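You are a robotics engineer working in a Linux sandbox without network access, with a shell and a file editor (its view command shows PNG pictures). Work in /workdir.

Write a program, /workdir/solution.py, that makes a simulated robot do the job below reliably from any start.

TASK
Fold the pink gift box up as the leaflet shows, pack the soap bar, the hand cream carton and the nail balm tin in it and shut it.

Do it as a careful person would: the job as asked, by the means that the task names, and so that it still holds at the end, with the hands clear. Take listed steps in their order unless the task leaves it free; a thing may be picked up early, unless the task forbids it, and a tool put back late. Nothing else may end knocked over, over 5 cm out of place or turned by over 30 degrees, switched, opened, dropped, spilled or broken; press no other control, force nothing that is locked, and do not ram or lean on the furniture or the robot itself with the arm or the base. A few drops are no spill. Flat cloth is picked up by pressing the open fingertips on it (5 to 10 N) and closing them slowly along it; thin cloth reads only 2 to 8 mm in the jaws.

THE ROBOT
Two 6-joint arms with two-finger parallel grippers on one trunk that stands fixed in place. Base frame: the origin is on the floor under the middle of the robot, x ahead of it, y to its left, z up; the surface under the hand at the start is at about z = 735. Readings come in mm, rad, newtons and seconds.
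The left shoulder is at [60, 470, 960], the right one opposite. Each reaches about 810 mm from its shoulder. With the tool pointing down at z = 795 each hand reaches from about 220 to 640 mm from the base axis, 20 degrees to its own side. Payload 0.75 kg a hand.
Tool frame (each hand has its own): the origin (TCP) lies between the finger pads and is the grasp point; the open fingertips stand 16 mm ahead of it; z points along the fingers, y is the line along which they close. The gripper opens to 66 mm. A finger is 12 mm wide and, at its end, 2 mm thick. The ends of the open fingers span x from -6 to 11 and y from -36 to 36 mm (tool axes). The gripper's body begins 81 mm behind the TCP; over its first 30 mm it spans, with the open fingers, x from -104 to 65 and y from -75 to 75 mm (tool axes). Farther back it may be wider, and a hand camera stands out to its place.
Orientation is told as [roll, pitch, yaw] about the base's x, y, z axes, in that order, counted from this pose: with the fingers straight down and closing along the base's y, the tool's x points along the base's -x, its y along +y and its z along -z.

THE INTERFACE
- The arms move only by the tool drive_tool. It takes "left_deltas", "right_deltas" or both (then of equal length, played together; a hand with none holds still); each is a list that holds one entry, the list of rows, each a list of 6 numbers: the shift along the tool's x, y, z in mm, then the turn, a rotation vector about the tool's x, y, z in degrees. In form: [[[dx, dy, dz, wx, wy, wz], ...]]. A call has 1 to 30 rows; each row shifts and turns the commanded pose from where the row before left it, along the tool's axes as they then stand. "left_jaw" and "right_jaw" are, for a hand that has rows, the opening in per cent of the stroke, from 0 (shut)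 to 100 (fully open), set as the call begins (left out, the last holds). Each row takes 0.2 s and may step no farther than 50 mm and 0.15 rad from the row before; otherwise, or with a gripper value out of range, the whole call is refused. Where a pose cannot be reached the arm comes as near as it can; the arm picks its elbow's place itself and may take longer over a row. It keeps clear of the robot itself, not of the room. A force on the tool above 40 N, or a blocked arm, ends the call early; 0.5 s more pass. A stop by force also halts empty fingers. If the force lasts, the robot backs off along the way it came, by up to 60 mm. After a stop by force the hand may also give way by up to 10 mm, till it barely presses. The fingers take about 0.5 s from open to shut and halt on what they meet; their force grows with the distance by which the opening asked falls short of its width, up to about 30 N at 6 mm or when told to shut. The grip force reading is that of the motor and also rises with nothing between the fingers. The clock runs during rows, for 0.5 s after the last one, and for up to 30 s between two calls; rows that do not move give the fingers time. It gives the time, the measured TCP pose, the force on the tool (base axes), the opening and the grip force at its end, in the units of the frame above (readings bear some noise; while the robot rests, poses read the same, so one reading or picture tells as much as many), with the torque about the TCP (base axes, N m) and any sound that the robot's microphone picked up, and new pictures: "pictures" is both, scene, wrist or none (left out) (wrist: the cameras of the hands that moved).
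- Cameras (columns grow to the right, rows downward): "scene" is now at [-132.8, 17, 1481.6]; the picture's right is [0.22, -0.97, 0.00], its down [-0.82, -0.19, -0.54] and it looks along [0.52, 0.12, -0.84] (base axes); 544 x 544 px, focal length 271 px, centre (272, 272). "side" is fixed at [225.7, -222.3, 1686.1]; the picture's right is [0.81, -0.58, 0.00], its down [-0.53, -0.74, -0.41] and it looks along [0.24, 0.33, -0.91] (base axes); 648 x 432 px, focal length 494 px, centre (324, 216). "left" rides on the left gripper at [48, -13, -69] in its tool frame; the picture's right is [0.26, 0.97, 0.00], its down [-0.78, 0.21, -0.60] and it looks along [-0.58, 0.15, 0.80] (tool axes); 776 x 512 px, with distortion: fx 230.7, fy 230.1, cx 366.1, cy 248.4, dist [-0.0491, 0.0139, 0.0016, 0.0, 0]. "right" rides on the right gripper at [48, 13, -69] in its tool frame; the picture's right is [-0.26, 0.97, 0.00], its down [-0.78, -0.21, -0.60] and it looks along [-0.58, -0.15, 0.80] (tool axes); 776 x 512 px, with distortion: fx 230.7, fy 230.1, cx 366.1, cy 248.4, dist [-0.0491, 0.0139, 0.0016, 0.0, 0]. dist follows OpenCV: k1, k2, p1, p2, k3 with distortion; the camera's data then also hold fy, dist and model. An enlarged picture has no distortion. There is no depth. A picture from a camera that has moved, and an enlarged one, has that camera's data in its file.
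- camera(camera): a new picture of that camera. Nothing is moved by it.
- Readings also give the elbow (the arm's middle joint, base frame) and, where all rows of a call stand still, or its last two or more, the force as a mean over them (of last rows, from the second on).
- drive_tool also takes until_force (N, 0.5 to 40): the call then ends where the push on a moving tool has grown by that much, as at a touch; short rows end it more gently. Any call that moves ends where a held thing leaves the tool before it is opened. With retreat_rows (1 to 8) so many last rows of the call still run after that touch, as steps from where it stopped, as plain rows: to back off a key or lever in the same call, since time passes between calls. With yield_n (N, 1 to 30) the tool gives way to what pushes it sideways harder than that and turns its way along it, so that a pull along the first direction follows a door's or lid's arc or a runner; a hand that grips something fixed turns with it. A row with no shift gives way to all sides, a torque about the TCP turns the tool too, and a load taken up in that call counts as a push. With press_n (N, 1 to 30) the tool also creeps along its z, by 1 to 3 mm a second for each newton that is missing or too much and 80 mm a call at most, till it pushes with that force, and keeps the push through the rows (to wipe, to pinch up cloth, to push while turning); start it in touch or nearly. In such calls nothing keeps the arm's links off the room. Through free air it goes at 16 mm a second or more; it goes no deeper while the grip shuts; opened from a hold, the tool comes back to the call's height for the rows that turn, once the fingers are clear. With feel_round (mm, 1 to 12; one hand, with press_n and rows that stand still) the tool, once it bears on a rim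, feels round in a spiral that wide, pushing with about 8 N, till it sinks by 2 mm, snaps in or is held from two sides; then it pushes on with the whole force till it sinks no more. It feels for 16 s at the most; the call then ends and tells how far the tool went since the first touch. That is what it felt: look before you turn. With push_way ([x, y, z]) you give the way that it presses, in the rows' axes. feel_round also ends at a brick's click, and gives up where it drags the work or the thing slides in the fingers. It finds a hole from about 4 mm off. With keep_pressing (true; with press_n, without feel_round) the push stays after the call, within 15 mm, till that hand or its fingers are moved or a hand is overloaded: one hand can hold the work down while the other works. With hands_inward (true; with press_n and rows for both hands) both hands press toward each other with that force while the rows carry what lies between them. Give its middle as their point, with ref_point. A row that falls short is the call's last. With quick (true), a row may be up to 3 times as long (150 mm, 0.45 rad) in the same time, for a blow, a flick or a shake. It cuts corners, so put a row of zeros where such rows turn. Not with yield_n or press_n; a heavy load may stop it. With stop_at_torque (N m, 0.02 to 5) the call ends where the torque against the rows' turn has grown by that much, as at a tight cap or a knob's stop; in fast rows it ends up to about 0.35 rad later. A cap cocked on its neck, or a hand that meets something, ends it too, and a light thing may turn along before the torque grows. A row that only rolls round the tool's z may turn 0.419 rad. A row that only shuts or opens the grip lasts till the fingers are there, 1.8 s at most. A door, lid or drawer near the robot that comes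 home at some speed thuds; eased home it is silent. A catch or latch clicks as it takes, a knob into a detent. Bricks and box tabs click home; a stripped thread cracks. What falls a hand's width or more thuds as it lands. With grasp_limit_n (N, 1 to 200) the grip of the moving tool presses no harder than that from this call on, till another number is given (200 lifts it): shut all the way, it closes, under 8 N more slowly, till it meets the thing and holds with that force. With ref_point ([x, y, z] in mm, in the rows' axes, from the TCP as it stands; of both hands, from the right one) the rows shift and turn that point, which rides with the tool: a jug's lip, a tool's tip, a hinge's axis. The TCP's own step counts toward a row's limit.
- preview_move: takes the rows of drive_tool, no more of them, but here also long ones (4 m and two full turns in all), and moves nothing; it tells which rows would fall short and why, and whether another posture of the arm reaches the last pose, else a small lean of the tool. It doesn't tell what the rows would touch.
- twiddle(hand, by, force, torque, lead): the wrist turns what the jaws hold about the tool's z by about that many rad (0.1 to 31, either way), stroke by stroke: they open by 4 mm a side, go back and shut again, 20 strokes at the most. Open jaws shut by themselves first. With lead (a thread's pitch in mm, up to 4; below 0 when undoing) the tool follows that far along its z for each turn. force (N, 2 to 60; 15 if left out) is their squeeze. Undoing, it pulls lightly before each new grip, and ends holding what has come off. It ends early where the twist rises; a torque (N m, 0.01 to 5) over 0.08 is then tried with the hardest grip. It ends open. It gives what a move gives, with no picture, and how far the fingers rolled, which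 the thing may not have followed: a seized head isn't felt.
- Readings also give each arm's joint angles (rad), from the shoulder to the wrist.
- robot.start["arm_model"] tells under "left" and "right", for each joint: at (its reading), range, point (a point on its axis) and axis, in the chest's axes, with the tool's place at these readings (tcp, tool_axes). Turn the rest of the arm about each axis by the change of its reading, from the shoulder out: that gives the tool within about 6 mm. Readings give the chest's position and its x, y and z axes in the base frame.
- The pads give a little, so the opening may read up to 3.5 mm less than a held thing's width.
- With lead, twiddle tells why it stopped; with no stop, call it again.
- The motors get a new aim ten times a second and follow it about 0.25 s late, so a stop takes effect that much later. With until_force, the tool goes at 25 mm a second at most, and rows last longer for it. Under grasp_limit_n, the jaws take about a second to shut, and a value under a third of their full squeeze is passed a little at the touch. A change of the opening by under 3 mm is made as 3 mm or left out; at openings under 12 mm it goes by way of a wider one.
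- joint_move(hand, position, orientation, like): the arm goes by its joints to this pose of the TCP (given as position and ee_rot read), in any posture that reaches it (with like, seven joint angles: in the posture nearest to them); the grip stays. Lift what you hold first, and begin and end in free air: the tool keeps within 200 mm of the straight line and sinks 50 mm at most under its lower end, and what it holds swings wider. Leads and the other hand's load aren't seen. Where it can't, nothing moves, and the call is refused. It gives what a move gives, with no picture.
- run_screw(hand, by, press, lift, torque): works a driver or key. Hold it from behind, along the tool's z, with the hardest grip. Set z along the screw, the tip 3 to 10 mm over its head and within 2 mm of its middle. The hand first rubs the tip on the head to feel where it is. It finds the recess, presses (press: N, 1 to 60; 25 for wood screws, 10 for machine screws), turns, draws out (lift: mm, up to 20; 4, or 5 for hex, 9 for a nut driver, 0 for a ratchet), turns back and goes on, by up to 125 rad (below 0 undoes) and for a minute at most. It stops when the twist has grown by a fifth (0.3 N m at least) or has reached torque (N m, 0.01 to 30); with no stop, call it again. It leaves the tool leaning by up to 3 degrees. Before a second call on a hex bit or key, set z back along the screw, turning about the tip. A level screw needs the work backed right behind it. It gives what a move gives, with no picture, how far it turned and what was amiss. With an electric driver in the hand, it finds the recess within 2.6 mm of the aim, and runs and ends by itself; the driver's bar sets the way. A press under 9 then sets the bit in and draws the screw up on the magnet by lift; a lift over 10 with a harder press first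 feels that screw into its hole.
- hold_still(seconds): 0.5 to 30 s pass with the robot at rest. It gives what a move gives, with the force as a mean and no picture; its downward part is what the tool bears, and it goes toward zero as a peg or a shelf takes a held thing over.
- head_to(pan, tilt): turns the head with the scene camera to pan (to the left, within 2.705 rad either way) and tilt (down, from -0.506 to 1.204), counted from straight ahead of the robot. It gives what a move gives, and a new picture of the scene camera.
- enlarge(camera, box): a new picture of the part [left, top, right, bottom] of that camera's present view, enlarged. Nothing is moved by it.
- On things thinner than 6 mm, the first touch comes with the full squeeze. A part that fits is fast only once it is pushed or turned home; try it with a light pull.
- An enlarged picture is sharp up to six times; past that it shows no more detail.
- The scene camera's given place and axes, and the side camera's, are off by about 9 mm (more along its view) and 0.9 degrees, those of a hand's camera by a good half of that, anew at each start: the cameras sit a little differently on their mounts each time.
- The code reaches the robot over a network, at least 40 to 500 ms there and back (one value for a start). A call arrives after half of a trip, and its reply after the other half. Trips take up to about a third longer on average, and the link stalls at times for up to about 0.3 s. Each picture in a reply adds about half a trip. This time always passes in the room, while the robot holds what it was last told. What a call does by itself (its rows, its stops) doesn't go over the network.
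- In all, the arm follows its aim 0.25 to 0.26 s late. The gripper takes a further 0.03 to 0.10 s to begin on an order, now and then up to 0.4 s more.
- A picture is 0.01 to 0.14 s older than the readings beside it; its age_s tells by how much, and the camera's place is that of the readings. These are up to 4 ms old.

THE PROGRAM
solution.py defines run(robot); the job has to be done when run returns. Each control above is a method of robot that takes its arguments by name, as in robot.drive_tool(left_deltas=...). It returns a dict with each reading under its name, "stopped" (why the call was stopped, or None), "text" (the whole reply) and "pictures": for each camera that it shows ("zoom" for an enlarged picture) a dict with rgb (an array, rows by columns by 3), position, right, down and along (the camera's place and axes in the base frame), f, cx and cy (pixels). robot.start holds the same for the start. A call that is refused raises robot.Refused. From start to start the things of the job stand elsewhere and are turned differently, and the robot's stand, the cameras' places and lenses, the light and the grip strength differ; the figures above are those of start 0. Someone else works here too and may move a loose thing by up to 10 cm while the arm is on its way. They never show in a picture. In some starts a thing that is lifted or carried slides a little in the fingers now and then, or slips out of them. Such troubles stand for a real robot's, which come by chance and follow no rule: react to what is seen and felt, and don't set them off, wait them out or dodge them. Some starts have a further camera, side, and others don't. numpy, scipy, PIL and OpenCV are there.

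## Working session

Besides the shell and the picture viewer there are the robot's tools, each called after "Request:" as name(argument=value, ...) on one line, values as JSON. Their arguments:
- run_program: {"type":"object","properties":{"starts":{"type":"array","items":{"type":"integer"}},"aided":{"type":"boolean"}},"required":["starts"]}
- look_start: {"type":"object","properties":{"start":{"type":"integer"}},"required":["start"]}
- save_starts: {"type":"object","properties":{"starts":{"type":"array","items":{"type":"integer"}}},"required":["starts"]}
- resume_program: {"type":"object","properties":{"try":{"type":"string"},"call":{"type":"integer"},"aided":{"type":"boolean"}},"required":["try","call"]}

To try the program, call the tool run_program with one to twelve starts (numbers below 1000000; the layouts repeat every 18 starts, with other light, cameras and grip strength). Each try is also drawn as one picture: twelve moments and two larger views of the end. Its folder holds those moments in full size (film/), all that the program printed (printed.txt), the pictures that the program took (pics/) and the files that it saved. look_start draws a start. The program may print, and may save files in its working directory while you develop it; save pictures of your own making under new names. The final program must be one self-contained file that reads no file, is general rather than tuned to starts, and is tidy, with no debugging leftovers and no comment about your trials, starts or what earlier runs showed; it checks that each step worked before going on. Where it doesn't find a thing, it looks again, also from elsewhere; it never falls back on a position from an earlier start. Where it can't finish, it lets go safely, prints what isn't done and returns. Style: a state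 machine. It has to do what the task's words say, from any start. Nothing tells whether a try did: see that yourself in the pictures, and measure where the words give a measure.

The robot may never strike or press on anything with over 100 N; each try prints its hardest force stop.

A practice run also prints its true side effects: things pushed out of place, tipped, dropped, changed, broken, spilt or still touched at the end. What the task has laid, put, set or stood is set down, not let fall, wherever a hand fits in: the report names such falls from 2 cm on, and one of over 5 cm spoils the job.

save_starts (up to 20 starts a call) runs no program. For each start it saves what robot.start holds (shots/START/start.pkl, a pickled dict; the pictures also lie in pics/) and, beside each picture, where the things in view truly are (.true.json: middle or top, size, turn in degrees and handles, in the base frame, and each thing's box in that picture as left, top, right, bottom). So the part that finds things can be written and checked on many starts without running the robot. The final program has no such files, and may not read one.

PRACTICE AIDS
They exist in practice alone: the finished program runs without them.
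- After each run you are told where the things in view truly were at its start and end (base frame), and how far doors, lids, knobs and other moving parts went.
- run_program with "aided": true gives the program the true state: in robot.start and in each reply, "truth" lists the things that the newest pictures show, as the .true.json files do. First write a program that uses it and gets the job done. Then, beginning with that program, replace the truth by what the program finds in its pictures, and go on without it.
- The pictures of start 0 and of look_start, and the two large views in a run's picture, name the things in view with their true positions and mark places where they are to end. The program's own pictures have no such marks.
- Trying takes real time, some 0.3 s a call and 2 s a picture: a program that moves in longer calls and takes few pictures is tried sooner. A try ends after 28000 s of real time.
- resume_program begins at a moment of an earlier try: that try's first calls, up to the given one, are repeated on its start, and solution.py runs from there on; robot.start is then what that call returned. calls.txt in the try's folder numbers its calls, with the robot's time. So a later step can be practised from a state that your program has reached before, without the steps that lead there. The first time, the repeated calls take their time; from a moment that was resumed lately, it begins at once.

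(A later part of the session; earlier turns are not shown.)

```bash
cd /workdir; wc -l src/*; cat src/h_moves.py
```

```text
   161 src/a_base.py
   142 src/b_arm.py
   111 src/c_motion.py
    53 src/d_finger.py
   143 src/e_box.py
   281 src/f_plan.py
   208 src/g_scene.py
   503 src/h_moves.py
   105 src/i_pack.py
   181 src/j_track.py
   156 src/k_watch.py
    84 src/l_find.py
   257 src/m_job.py
  2385 total


# ---------------------------------------------------------------- folding moves
# A move is worked out in the box frame, from a carton that lies at the origin.

X_AXIS, Y_AXIS = vec(1, 0, 0), vec(0, 1, 0)
NO_PUSH = np.zeros(3)
FLIPS = (1, -1)
DWELL = 8.0
LOCKED = dict.fromkeys(("left", "right", "front", "rim", "inner", "left front ear", "right front ear"), 90)
FULL_GRIP = 200
SKIN = Solid(finger_corners(1, 0, 60)).edge_points(1.5)
SHUT_SKIN = np.vstack([SKIN, SKIN * (1, -1, 1)])


def side_of(name):
    return -1 if "left" in name else 1


def drawn_back(pose, distance):
    return pose.shifted(-distance * pose.R[:, 2])


def clamp(box, name, spot, inward, pitch, flip):
    """The tool pose with a fingertip on each face of a panel, pointing along `inward` turned by the pitch."""
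    frame = box.frame(name)
    normal = frame.R[:, 2]
    return tool_pose(frame(vec(*spot, 0)), turn(normal, pitch) @ axes_of(frame.R @ inward, flip * normal))


def press_on(box, name, spot, R, finger, gap):
    """The tool pose at which one finger, with its tip over a spot, just touches a panel's outer face."""
    frame, edges = box.frame(name), PANEL_EDGES[name]
    pose = tool_pose(frame(vec(*spot, 0)), R, TIP + (0, finger * (gap / 2 + 0.4), 0))
    skin = (frame.inv() @ pose)((SKIN + (0, gap / 2, 0)) * (1, finger, 1) if gap else SHUT_SKIN)
    over = (skin[:, :2] @ edges[:, :2].T + edges[:, 2] < 0).all(1)
    return pose.shifted(-frame.R[:, 2] * (skin[over, 2].max() + CARD / 2))


def pad(finger, gap, depth=0.0):
    """The point of a finger's inner face that lies `depth` behind its tip."""
    return TIP + (0, finger * (gap / 2 - 0.4 + 0.095 * depth), -depth)


class Pin(Move):
    """Bears on the box with shut fingers, clear of all that stands up in the given stages."""

    def __init__(self, ways, stages, force):
        points = np.vstack([stage.everything for stage in stages])
        points = points[np.unique(np.round(points / 3), axis=0, return_index=True)[1]]
        super().__init__("hold the box down", ways, [Stage(points[points[:, 2] > CARD + 2])] * 2)
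        self.force = force

    @staticmethod
    def way(touch, effort):
        return Way([drawn_back(touch, 25).shifted(8 * UP), touch.shifted(5 * UP)], 0, effort, touch=touch)

    @classmethod
    @lru_cache(None)
    def ways_to(cls, xs, ys, on_wall=False, effort=0.0):
        """Ways to set the fingertips on a flat panel, or the fingers' flank on a side wall."""
        ways = []
        for lean, azimuth, yaw in product((0, 15, 27, 38, 48, 60), range(0, 360, 30), range(0, 360, 45)):
            R = axes_of(pointing(azimuth, lean), pointing(yaw))
            skin = (SHUT_SKIN - TIP) @ R.T
            for x in xs:
                if -np.sign(x) * R[0, 2] > 0.5 if on_wall else lean < 50 and (lean or not azimuth):
                    flank = skin[np.abs(12 - np.sign(x) * skin[:, 0]) < 1.2] if on_wall else skin
                    tip = vec(x, 0, HEIGHT + 1 if on_wall else CARD) - flank[flank[:, 2].argmin()]
                    ways += [cls.way(tool_pose(tip + y * Y_AXIS, R), effort + (lean / (70 if on_wall else 40)) ** 2)
                             for y in ys]
        return ways

    @classmethod
    def behind(cls, stages):
        xs = (-65, -30, 30, 65)
        return cls(cls.ways_to(xs, (30, 85)) + cls.ways_to(xs, (150,), effort=3), stages, 11)

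    def perform(self, job, plan):
        job.approach(plan)
        arm, touch = plan.arm, plan.place @ plan.way.touch
        job.move(arm, touch.shifted(7 * UP), free=True)
        if touch(TIP)[2] > TABLE + 20:
            job.settle(arm, touch.shifted(4 * UP), 0.9)
        job.move(arm, touch.shifted(0.5 * UP), speed=2, rest=0)
        job.press(arm, self.force)

    def release(self, job, plan):
        job.move(plan.arm, plan.poses[1], speed=3, push=NO_PUSH, rest=0)
        job.move(plan.arm, plan.poses[0])


class Fold(Move):
    """Lifts a flat panel or bends it over: one fingertip bears inside the crease while the other draws the edge in."""

    POISE, SLACK, ROLL = 1.0, 14, 35  # the hand's roll at rest, once a lifted panel has sprung back, and at most
    LIFTED, PUSH = 39, 13

    def __init__(self, box, name, top, inset):
        parent, point, axis, outline = PANELS[name]
        self.axis = vec(*axis, 0)
        self.out = cross(UP, self.axis)
        corners = np.c_[outline, np.zeros(len(outline))]
        widths = (corners - vec(*point, 0)) @ self.out
        self.width = widths.max()
        self.middle = corners[widths > self.width - 0.5].mean(0) - self.width * self.out
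        self.angle, self.top = max(0, box.angles[name]), top
        self.pinch = 4 + np.ptp(corners @ self.axis) / 35
        self.straddle = min(inset, FULL_GAP - 4.5 - self.width * cosd(self.angle - 3))
        if self.angle < self.LIFTED:
            self.inset = self.straddle = min(self.straddle, 14)
            keys = [(self.angle, self.POISE, 66), (self.angle + 22, self.ROLL / 2, 60), (45, self.ROLL, 66)]
        else:
            self.inset = inset
            keys = [(self.angle, self.POISE, 66), (self.angle, self.last_roll(), 66), (top, self.last_roll(), 10)]
        keys, ways = keys[:1] + keys, []
        for along, pitch, flip in product((0,) if "wing" in name else (-30, 0, 30), range(-36, 37, 12), FLIPS):
            way = Way([None] * 4, [key[2] for key in keys], (pitch / 20) ** 2 + (along / 40) ** 2,
                      along=along, pitch=pitch, flip=flip)
            way.poses = [self.pose(way, roll, gap) for _, roll, gap in keys]
            way.poses[0] = way.poses[0].shifted(58 * UP + (self.inset - self.straddle) * self.out)
            ways.append(way)
        touch = (parent, name, name + " front ear", name + " back ear")
        super().__init__("fold the " + name, ways, [Stage.of(box.bent({name: key[0]}), touch) for key in keys])
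        self.outcomes = [box.bent({name: 46 if self.angle < self.LIFTED else SET_SHARE * top - 5})]
        self.swept = swept([box.bent({name: angle}).points() for angle in range(50, top, 10)])

    def pose(self, way, roll, gap):
        """The inner fingertip stands at the inset while the hand rolls over it."""
        R = turn(self.axis, roll) @ turn(self.out, way.pitch) @ axes_of(-UP, way.flip * self.out)
        corner = pad(-way.flip, gap) - (4.85 * np.sign(R[2, 0]) * bool(way.pitch), 0, 0)
        return tool_pose(self.middle - self.inset * self.out + way.along * self.axis + 3.5 * UP, R, corner)

    def last_roll(self):
        """The roll that keeps the inner finger clear of the panel when it is bent farthest."""
        left = 178.5 - self.top
        slope = np.degrees(np.arctan2(self.width * sind(left), self.width * cosd(left) - self.inset + 3))
        return np.clip(85 - slope, 25, self.ROLL) if self.top > 120 else self.ROLL

    def span(self, angle, roll):
        """The gap at which the outer finger holds the panel at an angle."""
        depth = self.width * sind(angle - roll) - self.inset * sind(roll)
        by_edge = self.inset * cosd(roll) + self.width * cosd(angle - roll) - 0.095 * depth - 1
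        return max(by_edge, (self.inset * sind(angle) + 1) / sind(angle - roll) if angle - roll > 60 else 0)

    def perform(self, job, plan):
        arm, (hover, level) = plan.arm, job.approach(plan)[:2]

        def pose(*key):
            return plan.place @ self.pose(plan.way, *key)
        job.move(arm, hover.shifted(-52 * UP), speed=12, free=True)
        job.move(arm, level.shifted(6 * UP), speed=3, free=True)
        job.settle(arm, level.shifted(6 * UP), tries=2)
        job.move(arm, level, speed=2, rest=0)
        job.press(arm, self.PUSH)
        self.inset = (self.middle - (plan.place.inv() @ arm.true_pose())(pad(-plan.way.flip, arm.gap))) @ self.out
        (self.lift if self.angle < self.LIFTED else self.bend)(job, arm, pose)
        job.move(arm, level.shifted(6 * UP), push=NO_PUSH, speed=4, rest=0)
        job.move(arm, hover)

    def lift(self, job, arm, pose):
        """Pinches the panel's edge and rolls it up, stroke by stroke, until it is steep enough to yield to the jaws."""
        angle = self.angle
        for _ in range(6):
            gap = self.span(angle, 0)
            job.move(arm, pose(np.clip(0.35 * angle - 1.6, self.POISE, 4), gap + 3), speed=1.5, jaw=gap + 3,
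                     grasp_limit_n=self.pinch)
            if angle < 8:
                self.level(job, arm, lambda roll: pose(roll, gap + 3))
            job.move(arm, jaw=gap - 16, rest=2, push=-(self.pinch + 9) * UP)
            job.say("stroke", self.inset, angle, gap, arm.gap)
            yielded = arm.gap < gap - 12
            angle = min(34, SET_SHARE * self.roll_up(job, arm, pose, angle) - 7)
            job.move(arm, pose(self.SLACK, arm.gap), speed=12, rest=0, push=-self.PUSH * UP)
            self.let_go(job, arm, pose, self.SLACK, 10)
            if yielded:
                return
        job.guesses.reverse()

    def level(self, job, arm, rolled):
        """Feels for the table with the outer fingertip and brings it just down to it, so the inner one bears the load."""
        outer = max(pad(1, arm.gap), pad(-1, arm.gap), key=lambda tip: rolled(self.ROLL)(tip)[2])
        job.move(arm, *map(rolled, np.linspace(self.POISE, -2.2, 10)), push=-(self.pinch + 9) * UP)
        table = arm.reading(outer)[2]
        job.move(arm, *map(rolled, np.linspace(-2.2, 0.5, 6)))
        roll = 0.5
        while roll > -2.4 and (height := arm.reading(outer)[2] - table) > 0.12:
            roll -= max(0.15, 0.5 * height)
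            job.move(arm, rolled(roll))
        job.say("level", roll, arm.reading(outer)[2] - table)

    def roll_up(self, job, arm, pose, angle):
        """Rolls the hand, and with it the pinched edge, over the inner fingertip; gives the panel's new angle."""
        while angle > 12 and self.span(angle, 0) > arm.gap + 3.5:
            angle += 1
        rolls = np.linspace(0, self.ROLL, 9)[1:]
        angles = rolls + np.degrees(np.arcsin(np.minimum(0.9, sind(angle + 1) + self.inset * sind(rolls) / self.width)))
        job.move(arm, *[pose(roll, self.span(bent, roll) - roll / 9) for roll, bent in zip(rolls, angles)], speed=6, rest=8)
        return angles[-1]

    def bend(self, job, arm, pose):
        """Shuts the jaws step by step, so that the outer finger bends the panel past upright."""
        last = self.span(self.angle, 6)
        job.move(arm, pose(6, min(last, FULL_GAP)), speed=4, jaw=last, rest=0)
        for angle in np.linspace(self.angle, self.top, 120):
            roll = np.clip(angle - 72, 6, self.last_roll())
            gap = self.span(angle, roll)
            if last - gap > (2 if angle == self.top else 5.5):
                job.move(arm, pose(roll, gap), speed=30, jaw=gap, rest=0, grasp_limit_n=14)
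                last = gap
                if arm.gap > gap + 13:
                    job.say("jammed", angle, gap, arm.gap)
                    return self.let_go(job, arm, pose, roll, 6)
        if self.top > 120:
            job.move(arm, pose(roll, gap), speed=3, push=-16 * UP, jaw=0, rest=2)
        job.wait(DWELL)
        job.probe(arm, "bent", self.inset, gap)
        return self.let_go(job, arm, pose, roll, 6)

    def let_go(self, job, arm, pose, roll, push):
        for gap in np.linspace(arm.gap, FULL_GAP, 2 + int((FULL_GAP - arm.gap) / 9))[1:]:
            job.move(arm, pose(roll, gap), jaw=gap, rest=0, speed=12, grasp_limit_n=FULL_GRIP, push=-push * UP)
        job.move(arm, pose(self.POISE, FULL_GAP), speed=12, rest=0, push=-self.PUSH * UP)


class Lead(Move):
    """Clamps an upright panel from above and leads the box through states; it dwells between two legs."""

    def __init__(self, what, grips, legs, pitches, speed):
        self.legs, self.speed, self.outcomes = legs, speed, legs[-1][-1:]
        states = [legs[0][0]] + legs[0][::max(1, len(legs[0]) // 5)] + [legs[0][-1]] + [legs[-1][-1]] * 2
        ways = []
        for (name, y, effort), pitch, flip in product(grips, pitches, FLIPS):
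            grip = (name, (side_of(name) * 122, y), -side_of(name) * X_AXIS, pitch, flip)
            poses = [clamp(state, *grip) for state in states]
            poses[0], poses[-1] = drawn_back(poses[0], 42), drawn_back(poses[-1], 42)
            ways.append(Way(poses, [20, 20] + [2] * (len(poses) - 4) + [16, 16], effort + (pitch / max(pitches)) ** 2,
                            grip=grip))
        super().__init__(what, ways, [Stage.of(state, [grip[0] for grip in grips]) for state in states])

    @classmethod
    def swivel(cls, box, ear, top):
        """Swings an ear inward round its crease, well past square."""
        wall, angle = PANELS[ear][0], box.angles[ear]
        square = box.bent({wall: min(90, box.angles[wall])})
        legs = [[square.bent({ear: between}) for between in np.linspace(*leg)[1:]] for leg in ((angle, top, 16), (top, 88, 6))]
        move = cls("fold the " + ear, [(ear, -94 if "front" in ear else 94, 0)], [[box] + legs[0], legs[1]],
                   range(-30, 31, 10), 22)
        spots = Pin.ways_to((-68, -35, 0, 35, 68), (-150, -90, 0, 90, 150)) \
            + Pin.ways_to((-side_of(ear) * HALF_X,), (-35, 0, 35), on_wall=True, effort=4)
        move.helpers = [(Pin(spots, move.stages, 8), slice(None))]
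        return move

    @classmethod
    def by_wall(cls, what, *legs):
        walls = [wall for wall in SIDES if legs[0][0].angles[wall] > 60]
        return cls(what, [(wall, y, (y / 30) ** 2) for wall in walls for y in (-15, 0, 15)], legs, range(-50, 51, 10), 14)

    @classmethod
    def tip_forward(cls, box, top):
        """Bends the front crease by tipping the box forward onto its front wall."""
        states = [box.at(pivot(vec(0, -HALF_Y, CARD / 2), X_AXIS, angle)).bent({"front": max(angle, box.angles["front"])})
                  for angle in np.linspace(0, top, 8)]
        back = [state.bent({"front": max(state.angles["front"], 0.54 * top)}) for state in states[::-1]]
        return cls.by_wall("raise the front wall", states, back)

    @classmethod
    def rock(cls, what, box, *angles):
        """Rocks the box about its back crease, through these angles of its floor."""
        angles = (box.angles["floor"],) + angles
        return cls.by_wall(what, *[[box.bent({"floor": angle, "back": max(angle, box.angles["back"])})
                                    for angle in np.linspace(first, last, 8)] for first, last in zip(angles, angles[1:])])

    def perform(self, job, plan, pin=None):
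        arm = plan.arm
        if pin:
            pin.move.perform(job, pin)
        job.approach(plan)
        job.move(arm, plan.poses[1], speed=10, free=True)
        job.settle(arm, plan.poses[1], 2, 3)
        job.move(arm, jaw=0, rest=2, grasp_limit_n=FULL_GRIP)
        job.probe(arm, "clamped")
        for leg in self.legs:
            poses = [plan.place @ clamp(state, *plan.way.grip) for state in leg[1:]]
            job.move(arm, *poses, speed=self.speed)
            if not pin:
                job.settle(arm, poses[-1], 2, 3)
            job.probe(arm, "leg")
            if leg is not self.legs[-1]:
                job.wait(DWELL)
        job.move(arm, jaw=16)
        job.move(arm, plan.poses[-1], speed=12)
        if pin:
            pin.move.release(job, pin)


def drag(box, lane, tray):
    """The move that takes the box along a free lane. A tray that lies on the blank is held back by its far side."""
    move = Lead.by_wall("move the box", [box] + [box.at(place.shifted(3 * UP)) for place in lane] + [box.at(lane[-1])])
    move.swept = move.swept[:0]
    if tray:
        touches = [(tray.shifted(2.5 * UP) @ way.touch, way.effort) for way in Pin.ways_to((-74, 0, 74), (-84, 0, 84))]
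        aways = cdist([touch(TIP) for touch, _ in touches], box.points()[::3]).min(1)
        pin = Pin([Pin.way(touch, effort + (80 / away) ** 2) for (touch, effort), away in zip(touches, aways)], move.stages, 6)
        pin.meets = ("tray",)
        move.helpers = [(pin, slice(None))]
    return move


def curled(box, front, curl):
    return box.bent({"front": front, "rim": min(90, curl), "inner": max(0, curl - 90)})


class Curl(Move):
    """Forks the front wall up, takes its top between the jaws and bends that inward at the rim."""

    FORK, SLOTS = 44, [10, 10, 10, 7, 7, 30, 30]

    def __init__(self, box):
        front = box.angles["front"]
        shares = (0, 0, 0, 0.28, 0.56, 0.81, 1)
        lifts = [box.bent({"front": front + (76 - front) * share}) for share in shares]
        bends = [curled(box, *key) for key in ((76, 0), (66, 14), (53, 35), (40, 58), (28, 82), (38, 45), (38, 45))]
        ways = []
        for x, lean, pitch, flip in product(range(-40, 41, 20), (0, 12), range(-30, 31, 10), FLIPS):
            R = turn(Y_AXIS, pitch) @ axes_of(-UP, flip * Y_AXIS)
            poses = [tool_pose(state.frame("inner")(vec(x + 60 * tand(pitch), -165.1 - 2 * share, 0)),
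                               turn(X_AXIS, lean * (1 - share)) @ R, pad(-flip, self.FORK, 14 + 10 * share))
                     for share, state in zip(shares, lifts)]
            poses[1] = poses[1].shifted(-(10 + 14 * tand(lean + 5)) * Y_AXIS)
            poses[0] = poses[1].shifted(30 * UP)
            for state, slot in zip(bends[:-2], self.SLOTS):
                fulcrum = state.frame("front")(vec(x, -103.5 - state.angles["rim"] / 18, CARD / 2))
                lever = state.frame("inner")(vec(x, -167.1, -CARD / 2)) - fulcrum
                tilt = np.arctan2(-lever[1], lever[2]) - np.arcsin((slot - 0.8) / np.linalg.norm(lever)) - 0.095 / cosd(pitch)
                poses.append(tool_pose(fulcrum, rot(tilt * X_AXIS) @ R, pad(flip, slot)))
            poses.append(clamp(bends[-1], "inner", (x, -140), Y_AXIS, pitch, flip))
            ways.append(Way(poses + [drawn_back(poses[-1], 55)], [self.FORK] * 7 + self.SLOTS,
                            ((12 - lean) / 20) ** 2 + (pitch / 30) ** 2, flip=flip))
        stages = [Stage.of(state, ("inner", "rim", "front")) for state in lifts + bends]
        super().__init__("bend the front wall's top", ways, stages, [(Pin.behind(stages), slice(None))])
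        self.outcomes = [curled(box, 42, 45)]

    def perform(self, job, plan, pin):
        pin.move.perform(job, pin)
        arm, poses, wide = plan.arm, job.approach(plan), self.SLOTS[0] + 8
        job.move(arm, poses[1], speed=8, free=True)
        job.move(arm, poses[2], speed=4)
        job.move(arm, *poses[3:7], speed=6)
        job.move(arm, poses[6].shifted(-plan.way.flip * poses[6].R[:, 1] * (self.FORK - wide) / 2), speed=12, jaw=wide, rest=0)
        job.move(arm, poses[7], speed=8)
        job.move(arm, jaw=self.SLOTS[0])
        for pose, gap in zip(poses[8:12], self.SLOTS[1:]):
            job.move(arm, pose, speed=12, jaw=gap)
        job.wait(DWELL)
        job.probe(arm, "bent")
        job.move(arm, poses[12], speed=14, jaw=self.SLOTS[-1])
        job.move(arm, poses[13], speed=12)
        pin.move.release(job, pin)


class Roll(Move):
    """Pushes the front wall upright, wipes the inner wall down inside it, and has the rim pressed until the tabs click."""

    def __init__(self, box):
        front, curl = box.angles["front"], box.angles["rim"] + box.angles["inner"]
        # the front wall's angle, the curl, the fingertip's distance from the rim, the gap
        keys = [(front - 10, curl, 36, 0), (front - 10, curl, 36, 0), (front + 4, curl + 6, 35, 0), (62, curl + 14, 34, 13),
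                (74, curl + 19, 34, 24), (79, max(74, curl + 22), 34, 35), (81, max(83, curl + 24), 34, 45),
                (81, max(93, curl + 26), 36, 53), (83, max(105, curl + 28), 36, 53), (87, max(118, curl + 30), 37, 48),
                (90, 135, 39, 42), (90, 152, 41, 31), (90, 166, 42, 20), (90, 180, 42, 8)]
        keys = keys if curl < 180 else [(90, 166, 42, 30)] * 2 + keys[-2:]
        states = [curled(box, *key[:2]) for key in keys]
        ways = []
        for x, pitch, flip in product((-40, -15, 15, 40), range(-30, 31, 15), FLIPS):
            R = turn(Y_AXIS, pitch) @ axes_of(-UP, flip * Y_AXIS)
            poses = [press_on(state, "inner", (x, -116.2 - key[2]), R, flip, key[3]) for key, state in zip(keys, states)]
            poses[0] = poses[0].shifted(max(30, HEIGHT + 20 - poses[0](TIP)[2]) * UP)
            ways.append(Way(poses, [key[3] for key in keys], (pitch / 30) ** 2))
        stages = [Stage.of(state, ("front", "rim", "inner", "left front ear", "right front ear"))
                  for state in [box, box] + states[2:]]
        on_rim = [Pin.way(tool_pose((x, -56, 54.5), axes_of(pointing(90 + 90 * np.sign(x) + skew, lean), flip * X_AXIS)),
                          (lean / 40) ** 2)
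                  for x, lean, skew, flip in product((-70, -50, 50, 70), (0, 15, 27, 38), (-30, 0, 30), FLIPS)]
        press = Pin(on_rim, stages[-1:], 12)
        press.in_sight = False
        super().__init__("roll the front wall in", ways, stages, [(Pin.behind(stages), slice(None)), (press, slice(-1, None))])
        self.outcomes = [box.bent(LOCKED), curled(box, 52, 104)]

    def perform(self, job, plan, pin, press):
        pin.move.perform(job, pin)
        arm, poses = plan.arm, job.approach(plan)
        job.move(arm, poses[1], speed=8, free=True)
        for pose, gap in zip(poses[2:], plan.way.gaps[2:]):
            job.move(arm, pose, speed=7, jaw=gap, rest=0)
        job.move(arm, jaw=0, rest=3, grasp_limit_n=FULL_GRIP)
        job.move(arm, jaw=0, rest=3, grasp_limit_n=4)
        job.probe(arm, "pinched")
        if not 3 < arm.gap < 10:
            raise Trouble("the front wall isn't between the jaws")
        job.carton = job.carton.bent(LOCKED)
        pin.move.release(job, pin)
        press.move.perform(job, press)
        press.move.release(job, press)
        job.park(press.arm)
        job.move(arm, jaw=30, rest=3, grasp_limit_n=FULL_GRIP)
        job.move(arm, poses[-1].shifted(65 * UP), speed=12)


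def fork(lean, flip, way):
    """A hand with its jaws along x that leans along +y or -y: its axes, its tips' foremost edge, its flank's overhang."""
    R = turn(X_AXIS, way * lean) @ axes_of(-UP, flip * X_AXIS)
    camera_ahead = way * R[1, 0] > 0
    return R, vec(8.33 if camera_ahead else -1.37, 0, 16), (13.5 if camera_ahead else 20.5) - lean


class Shut(Move):
    """Pushes the back wall up and the lid over, while the other hand holds the box and then tucks the flap in."""

    GAP, AJAR = 60, 57

    def __init__(self, box):
        back, lid, flap = (box.angles[name] for name in ("back", "lid", "flap"))
        keys = [(back + (90 - back) * share, lid, flap) for share in (0, 0, 0, 1 / 3, 2 / 3, 1)] \
            + [(91, lid + (self.AJAR + 3 - lid) * share, flap) for share in (1 / 4, 2 / 4, 3 / 4, 1)] \
            + [(90, self.AJAR + 3, 105), (90, 77, 100), (90, 92, 90)]
        states = [box.bent(dict(zip(("back", "lid", "flap"), key))) for key in keys]
        ways = []
        for first, last, flip in product((-15, 0, 15), (10, 20, 30, 40), FLIPS):
            poses = [self.push(state, first, last, flip) for state in states]
            poses[1] = poses[1].shifted((14 + max(0, 45 * tand(fork(first, flip, -1)[2]))) * Y_AXIS)
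            poses[0] = poses[1].shifted(50 * UP)
            ways += self.across(poses, ((last - 25) / 25) ** 2 + ((first - 15) / 30) ** 2)
        stages = [Stage.of(state, ("lid", "flap", "left wing", "right wing")) for state in states]
        below_wing = [way for way in Pin.ways_to((-HALF_X, HALF_X), (-42,), on_wall=True) if abs(way.touch.R[0, 2]) > 0.7]
        pins = [(Pin(below_wing, stages[5:8], 12), slice(10))] if back + lid < 112 else []
        super().__init__("shut the lid", ways, stages, [(self.tuck(box, states[10]), slice(9, 12))] + pins)
        self.outcomes = [box.bent({"back": 90, "lid": 90, "flap": 90})] \
            + [box.bent({"back": 52, "lid": sprung}) for sprung in (5, 30)] + [box.bent({"back": 80, "lid": 53, "flap": 40})]

    def across(self, poses, effort):
        return [Way([pose.shifted(x * X_AXIS) for pose in poses], self.GAP, effort + (x / 20) ** 2) for x in (-20, 0, 20)]

    def push(self, box, first, last, flip):
        """The fingers' flank meets the lid's edge while the lid leans back; later their tips meet its face."""
        tilt = box.angles["back"] + box.angles["lid"] - 90
        R, edge, overhang = fork(np.interp(tilt, (-50, 10), (first, last)), flip, -1)
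        if tilt >= overhang:
            return press_on(box, "lid", (flip * self.GAP / 2, 161.5), R, 1, self.GAP)
        depth = np.interp(tilt, (-50, -10), (25, 62.5))
        return tool_pose(box.frame("lid")(vec(0, 224, -CARD / 2)) + depth * pointing(90, overhang), R, edge)

    def tuck(self, box, tucked):
        """The move that pushes the flap's edge in over the front wall. A flap that stands out is pressed down first."""
        ajar, first = box.bent({"back": 90, "lid": self.AJAR}), box.angles["flap"]
        presses = np.linspace(first - 25, 76, 7) if first < 55 else []
        track = [ajar.bent({"flap": flap}).frame("flap")(vec(0, 269.3, -CARD / 2))
                 for flap in np.linspace(84 if first < 55 else first, 105, 5)]
        track[-1][1] = -48
        track = [track[0] + (0, -14, 40), track[0] + (0, -14, 0)] + track
        ways = []
        for lean, flip in product((10, 18, 26, 34, 42), FLIPS):
            R, edge, overhang = fork(lean, flip, 1)
            depths = np.clip(np.array(track)[:, 2] - 65 - 9.7 * sind(lean), 0, 20)
            poses = [tool_pose(point - depth * vec(0, tand(overhang) * (point[1] < -49), 1), R, edge)
                     for point, depth in zip(track, depths)]
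            poses[:2] = [press_on(ajar.bent({"flap": flap}), "flap", (flip * self.GAP / 2, 260), R, 1, self.GAP)
                         for flap in presses] or poses[:2]
            ways += self.across(poses + [poses[-1].shifted(vec(0, -45, 20))], ((overhang + 3) / 15) ** 2)
        stage = Stage.of(tucked, ("flap", "front", "rim", "inner", "left front ear", "right front ear"))
        move = Move("tuck the flap in", ways, [stage] * len(ways[0].poses))
        move.in_sight = False
        return move

    def perform(self, job, plan, tuck, pin=None):
        if pin:
            pin.move.perform(job, pin)
        arm, poses = plan.arm, job.approach(plan)
        job.move(arm, poses[1], speed=12, free=True)
        job.move(arm, *poses[2:6], speed=9)
        job.move(arm, *poses[6:8], speed=5)
        job.move(arm, *poses[8:10], speed=3)
        job.probe(tuck.arm, "ajar")
        if pin:
            pin.move.release(job, pin)
        job.carton = job.carton.bent({"back": 90, "lid": self.AJAR})
        job.approach(tuck)
        job.move(tuck.arm, tuck.poses[1], speed=8, free=True)
        job.probe(tuck.arm, "ready")
        for stretch in (tuck.poses[2:-3], tuck.poses[-3:-1]):
            job.move(tuck.arm, *stretch, speed=4)
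            job.settle(tuck.arm, stretch[-1], 1.5, 3)
        job.probe(tuck.arm, "in")
        job.move(arm, poses[11], speed=2)
        job.move(tuck.arm, tuck.poses[-1], speed=8)
        job.probe(tuck.arm, "off")
        job.carton = job.carton.bent({"lid": 90, "flap": 90})
        job.park(tuck.arm)
        job.move(arm, poses[12], speed=2)
        job.press(arm, 8)
        job.wait(DWELL + 2)
        job.move(arm, poses[12].shifted(20 * UP), speed=3, push=NO_PUSH)
        job.move(arm, poses[12].shifted(60 * UP))
```

```bash
cd /workdir; cat src/m_job.py
```

```text
# ---------------------------------------------------------------- doing one step

FEW_STATIONS, ALL_STATIONS = ([box_pose(*station) for station in product(
    range(267, 451, 12 * step), range(-84, 421, 16 * step), range(-172, 21, 8 * step))] for step in (2, 1))
EASY, DRAG_COST, HOPELESS = 7.0, 3.0, 40.0


class Worker(Finder):
    """Does a move where the box lies, or first drags the box to a place that suits the move better."""

    def __init__(self, robot):
        super().__init__(robot)
        self.home, self.tries, self.alarmed = None, Counter(), False

    def attempt(self, *moves):
        """Does the easiest of the moves, or a drag in its stead, and looks at the outcome."""
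        cost, plans, move = min(((*self.team(move, self.carton.pose, HOPELESS), move) for move in moves),
                                key=lambda choice: choice[0])
        self.say(move.what, "costs", round(cost, 1))
        cost += HOPELESS * self.is_trapped()
        if cost > EASY and any(self.carton.angles[wall] > 60 for wall in SIDES):
            plans = self.find_station(move, FEW_STATIONS, min(cost - DRAG_COST, HOPELESS)) or plans \
                or self.find_station(move, ALL_STATIONS, HOPELESS)
        if not plans:
            raise Trouble(f"no hand can {move.what}")
        self.report(plans)
        self.tries[plans[0].move.what] += 1
        self.guesses = [outcome.at(self.carton.pose @ outcome.pose) for outcome in plans[0].move.outcomes] + [self.carton]
        plans[0].move.perform(self, *plans)
        self.carton, self.alarmed = self.guesses[0], False
        self.step_back(plans[0].arm)

    def step_back(self, first):
        self.park(first, self.other(first))
        self.look()
        if self.is_open():
            self.find_things()

    def is_open(self):
        return self.carton.angles["back"] + self.carton.angles["lid"] < 95

    def let_go(self):
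        """Lets go of whatever the hands hold and backs them off; gives the higher hand."""
        arms = sorted(self.arms.values(), key=lambda arm: -arm.true_pose()(TIP)[2])
        for arm in arms:
            pose, arm.laden = arm.true_pose(), False
            if pose(TIP)[2] < TABLE + 180:
                self.move(arm, jaw=max(arm.gap + 8, 16), push=NO_PUSH, rest=3, grasp_limit_n=FULL_GRIP)
                self.move(arm, drawn_back(pose, 35).shifted(25 * UP), speed=8)
        return arms[0]

    def is_trapped(self, panels=PANELS):
        """Whether the tray lies on the blank."""
        return bool(self.tray.pose) and self.tray.solid().distance(self.carton.points(panels)) < 2

    def pulling_free(self, stations):
        """The places that pull on the part of the blank under the tray; a hand's hold is too weak to twist it free."""
        points = self.carton.points()
        caught = points[[self.tray.solid().distances(points).argmin()]]
        grips = [side_of(wall) * HALF_X * X_AXIS for wall in SIDES if self.carton.angles[wall] > 60]
        return [place for place in stations if (cdist(place(grips), caught) > cdist(self.carton.pose(grips), caught) + 25).all()]

    def crowding(self, points, margin):
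        """For each fixture and for the table's edge, how many of the points come within the margin."""
        return np.array([(fixture.distances(points) < margin).sum() for fixture in self.fixtures.values()]
                        + [(on_grid(self.brink, points[points[:, 2] < TABLE + 8]) < margin).sum()])

    def find_station(self, move, stations, limit):
        """The plan for dragging the box to a near place where the move costs less than the limit."""
        points, best, patience = self.box.points()[::3], [], 150
        tray = self.carton.pose.inv() @ self.tray.pose if self.is_trapped() else None
        stations = self.pulling_free(stations) if tray else stations
        twists = np.reshape([self.home.twist_to(place) for place in stations], (-1, 6))
        tolls = (twists[:, :3] ** 2).sum(1) / 130 ** 2 + 0.7 * twists[:, 5] ** 2
        for i in np.argsort(tolls):
            toll, place = tolls[i], stations[i]
            if toll >= limit or not patience:
                break
            if self.free(place(points[::8])) < 8 or self.crowding(place(points), 8).any():
                continue
            patience -= bool(best)
            cost = toll + self.team(move, place, limit - toll)[0]
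            lane = cost < limit and self.find_lane(points, place)
            if lane:
                extra, plans = self.team(drag(self.box, lane, tray), self.carton.pose, min(HOPELESS, (limit - cost) / 0.2))
                if plans:
                    limit, best = cost + 0.2 * extra - 0.7, plans
                    self.say("station", xyy(place), round(toll, 1), round(cost - toll, 1), round(extra, 1), len(stations))
        return best

    def find_lane(self, points, goal):
        """Places in the box frame that lead to the goal, along which the box runs into nothing."""
        here = self.carton.pose
        twist, shares = here.twist_to(goal), np.linspace(0, 1, 11)
        for hub, haste in product((60, 220, -100), (1, 2.5, 0.4)):
            hub = hub * Y_AXIS
            lane = [tool_pose(here(hub) + (goal(hub) - here(hub)) * share, rot(twist[3:] * share ** haste) @ here.R, hub)
                    for share in shares]
            if (np.diff([self.crowding(place(points), 4) for place in lane], axis=0) <= 0).all():
                return [here.inv() @ place for place in lane]
        return None

    def approach(self, plan, load=()):
        """Takes a hand to the start of a plan. The plan follows the box if that has shifted a little meanwhile."""
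        self.travel(plan.arm, plan.path[0], None if len(load) else plan.way.gaps[0], load)
        tracker = plan.move.in_sight and self.tracker(self.carton)
        if tracker and len(tracker.features(self.carton)[0]) > 70:
            found = tracker.refine(tracker.slide(self.carton), [])
            shift = np.linalg.norm((found.pose @ plan.way.poses[1]).p - plan.poses[1].p)
            self.hovered(tracker, found, shift)
            if shift < 8 and tracker.agreement(found) > 0.45:
                self.carton = max((self.carton, found), key=tracker.score)
            elif not self.alarmed:
                self.alarmed = True
                raise Trouble("the box is no longer where it was")
        plan.place = self.carton.pose
        return plan.poses


# ---------------------------------------------------------------- the job

EARS = [f"{side} {end} ear" for side in SIDES for end in ("front", "back")]
WINGS = [f"{side} wing" for side in SIDES]


class Job(Worker):
    """The states of the job. Each does one step and returns the next state; it moves on once its result is seen."""

    def short(self, names, angle):
        return [name for name in names if self.carton.angles[name] < angle]

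    def survey(self):
        for arm in self.arms.values():
            arm.mount = find_mount(self.robot.start["pictures"][arm.side], arm.sign)[0]
            arm.errors = np.zeros_like(arm.errors)
        self.park(*self.arms.values())
        self.head_error = Pose()
        self.turn_head(0.05, 0.92)
        view = self.zoom(vec(560, 120, TABLE), 640)
        self.carton = Carton(find_blank(view)[0])
        self.fixtures["easel"] = Solid(find_easel(view)[0](EASEL))
        if not self.calibrate():
            raise Trouble("the cameras don't agree on the blank")
        self.home = self.carton.pose
        view = self.zoom(vec(560, 120, TABLE), 640)
        self.fixtures["easel"] = Solid(find_easel(view)[0](EASEL))
        self.brink, self.head.grey = find_brink(view), find_grey(view)
        self.find_things()
        return self.fold_side_walls

    def fold_side_walls(self):
        walls = self.short(SIDES, 78)
        if not walls:
            return self.fold_ears
        free = [wall for wall in walls if not self.is_trapped([wall, wall + " front ear", wall + " back ear"])]
        self.attempt(*[Fold(self.box, wall, 150, 27.5) for wall in free or walls])
        return self.fold_side_walls

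    def fold_ears(self):
        ears = self.short(EARS, 78)
        if not ears:
            return self.fold_front_wall
        self.attempt(*[Lead.swivel(self.box, ear, 148) for ear in ears])
        return self.fold_ears

    def fold_front_wall(self):
        angles = self.carton.angles
        if angles["front"] == 90 and (self.clicks or self.tries["roll the front wall in"] > 2):
            return self.fold_back_wall
        if angles["front"] < 22:
            self.attempt(Lead.tip_forward(self.box, 66))
        elif angles["rim"] + angles["inner"] < 25:
            self.attempt(Curl(self.box))
        else:
            self.attempt(Roll(self.box))
        return self.fold_front_wall

    def fold_back_wall(self):
        if self.carton.angles["floor"] > 25:
            return self.fold_wings_and_flap
        self.attempt(Lead.rock("fold the back wall", self.box, 86, 42))
        return self.fold_back_wall

    def fold_wings_and_flap(self):
        moves = [Fold(self.box, wing, 162, 34) for wing in self.short(WINGS, 88)] \
            or [Fold(self.box, flap, 112, 22) for flap in self.short(["flap"], 56)]
        if not moves:
            return self.set_upright
        self.attempt(*moves)
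        return self.fold_wings_and_flap

    def set_upright(self):
        if not self.carton.angles["floor"]:
            return self.pack_gifts
        self.attempt(Lead.rock("set the box upright", self.box, 0))
        return self.set_upright

    def is_packed(self, gift):
        """Whether a gift lies in the box, clear of where the lid's wings and flap go, as far as that could be mended."""
        if not gift.seat:
            return False
        corners = gift.seat(gift.corners)[:, :2]
        return np.abs(corners - np.clip(corners, *FLOOR_SPACE)).max() < 5.5 or self.tries["shift the " + gift.name] > 1

    def pack_gifts(self):
        for gift in self.gifts:
            if not gift.seen:
                self.seek(gift)
        gift = next((gift for gift in self.gifts if not self.is_packed(gift)), None)
        if not gift:
            return self.shut_lid
        self.tries["shift the " + gift.name] += bool(gift.seat)
        packed = [Solid(other.seat(other.corners)) for other in self.gifts if other.seat and other is not gift]
        shunned = self.carton.pose(inside_points(self.box, packed))
        picks = sorted((self.team(Pick(gift, side, shunned), gift.pose) for side in SIDES), key=lambda pick: pick[0])
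        self.say("picks", [(float(round(cost, 1)), plans and (plans[0].arm.side, plans[0].way.pitch)) for cost, plans in picks])
        moves = [Place(self.box, gift, plans[0], packed) for cost, plans in picks if cost < picks[0][0] + 3]
        if not moves:
            raise Trouble(f"no hand reaches the {gift.name}")
        self.attempt(*moves)
        return self.pack_gifts

    def shut_lid(self):
        self.attempt(Shut(self.box))
        if self.is_open():
            return self.pack_gifts
        return self.shut_lid if self.carton.angles["back"] + self.carton.angles["lid"] < 170 else None


STEPS = {"survey": "finding the things", "fold_side_walls": "the side walls", "fold_ears": "the ears",
         "fold_front_wall": "the front wall", "fold_back_wall": "the back wall", "fold_wings_and_flap": "the lid's wings and flap",
         "set_upright": "setting the box upright", "pack_gifts": "packing the gifts", "shut_lid": "shutting the lid"}
MOST_VISITS, MOST_TROUBLES = 30, 7


def run(robot):
    job = Job(robot)
    state, trouble, visits, troubles = job.survey, None, Counter(), Counter()
    while state and visits[state] < MOST_VISITS and troubles[state] < MOST_TROUBLES:
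        visits[state] += 1
        try:
            if trouble and state != job.survey:
                job.step_back(job.let_go())
            state, trouble = state(), None
        except (Trouble, robot.Refused) as error:
            trouble = error
            troubles[state] += 1
    if state:
        with suppress(Trouble, robot.Refused):
            first = job.let_go()
            job.park(first, job.other(first))
        left = list(STEPS.values())[list(STEPS).index(state.__name__):]
        print(f"Not done: {', '.join(left)} ({trouble or 'a step kept failing'}).")
    else:
        print("The box is folded, packed and shut.")
```

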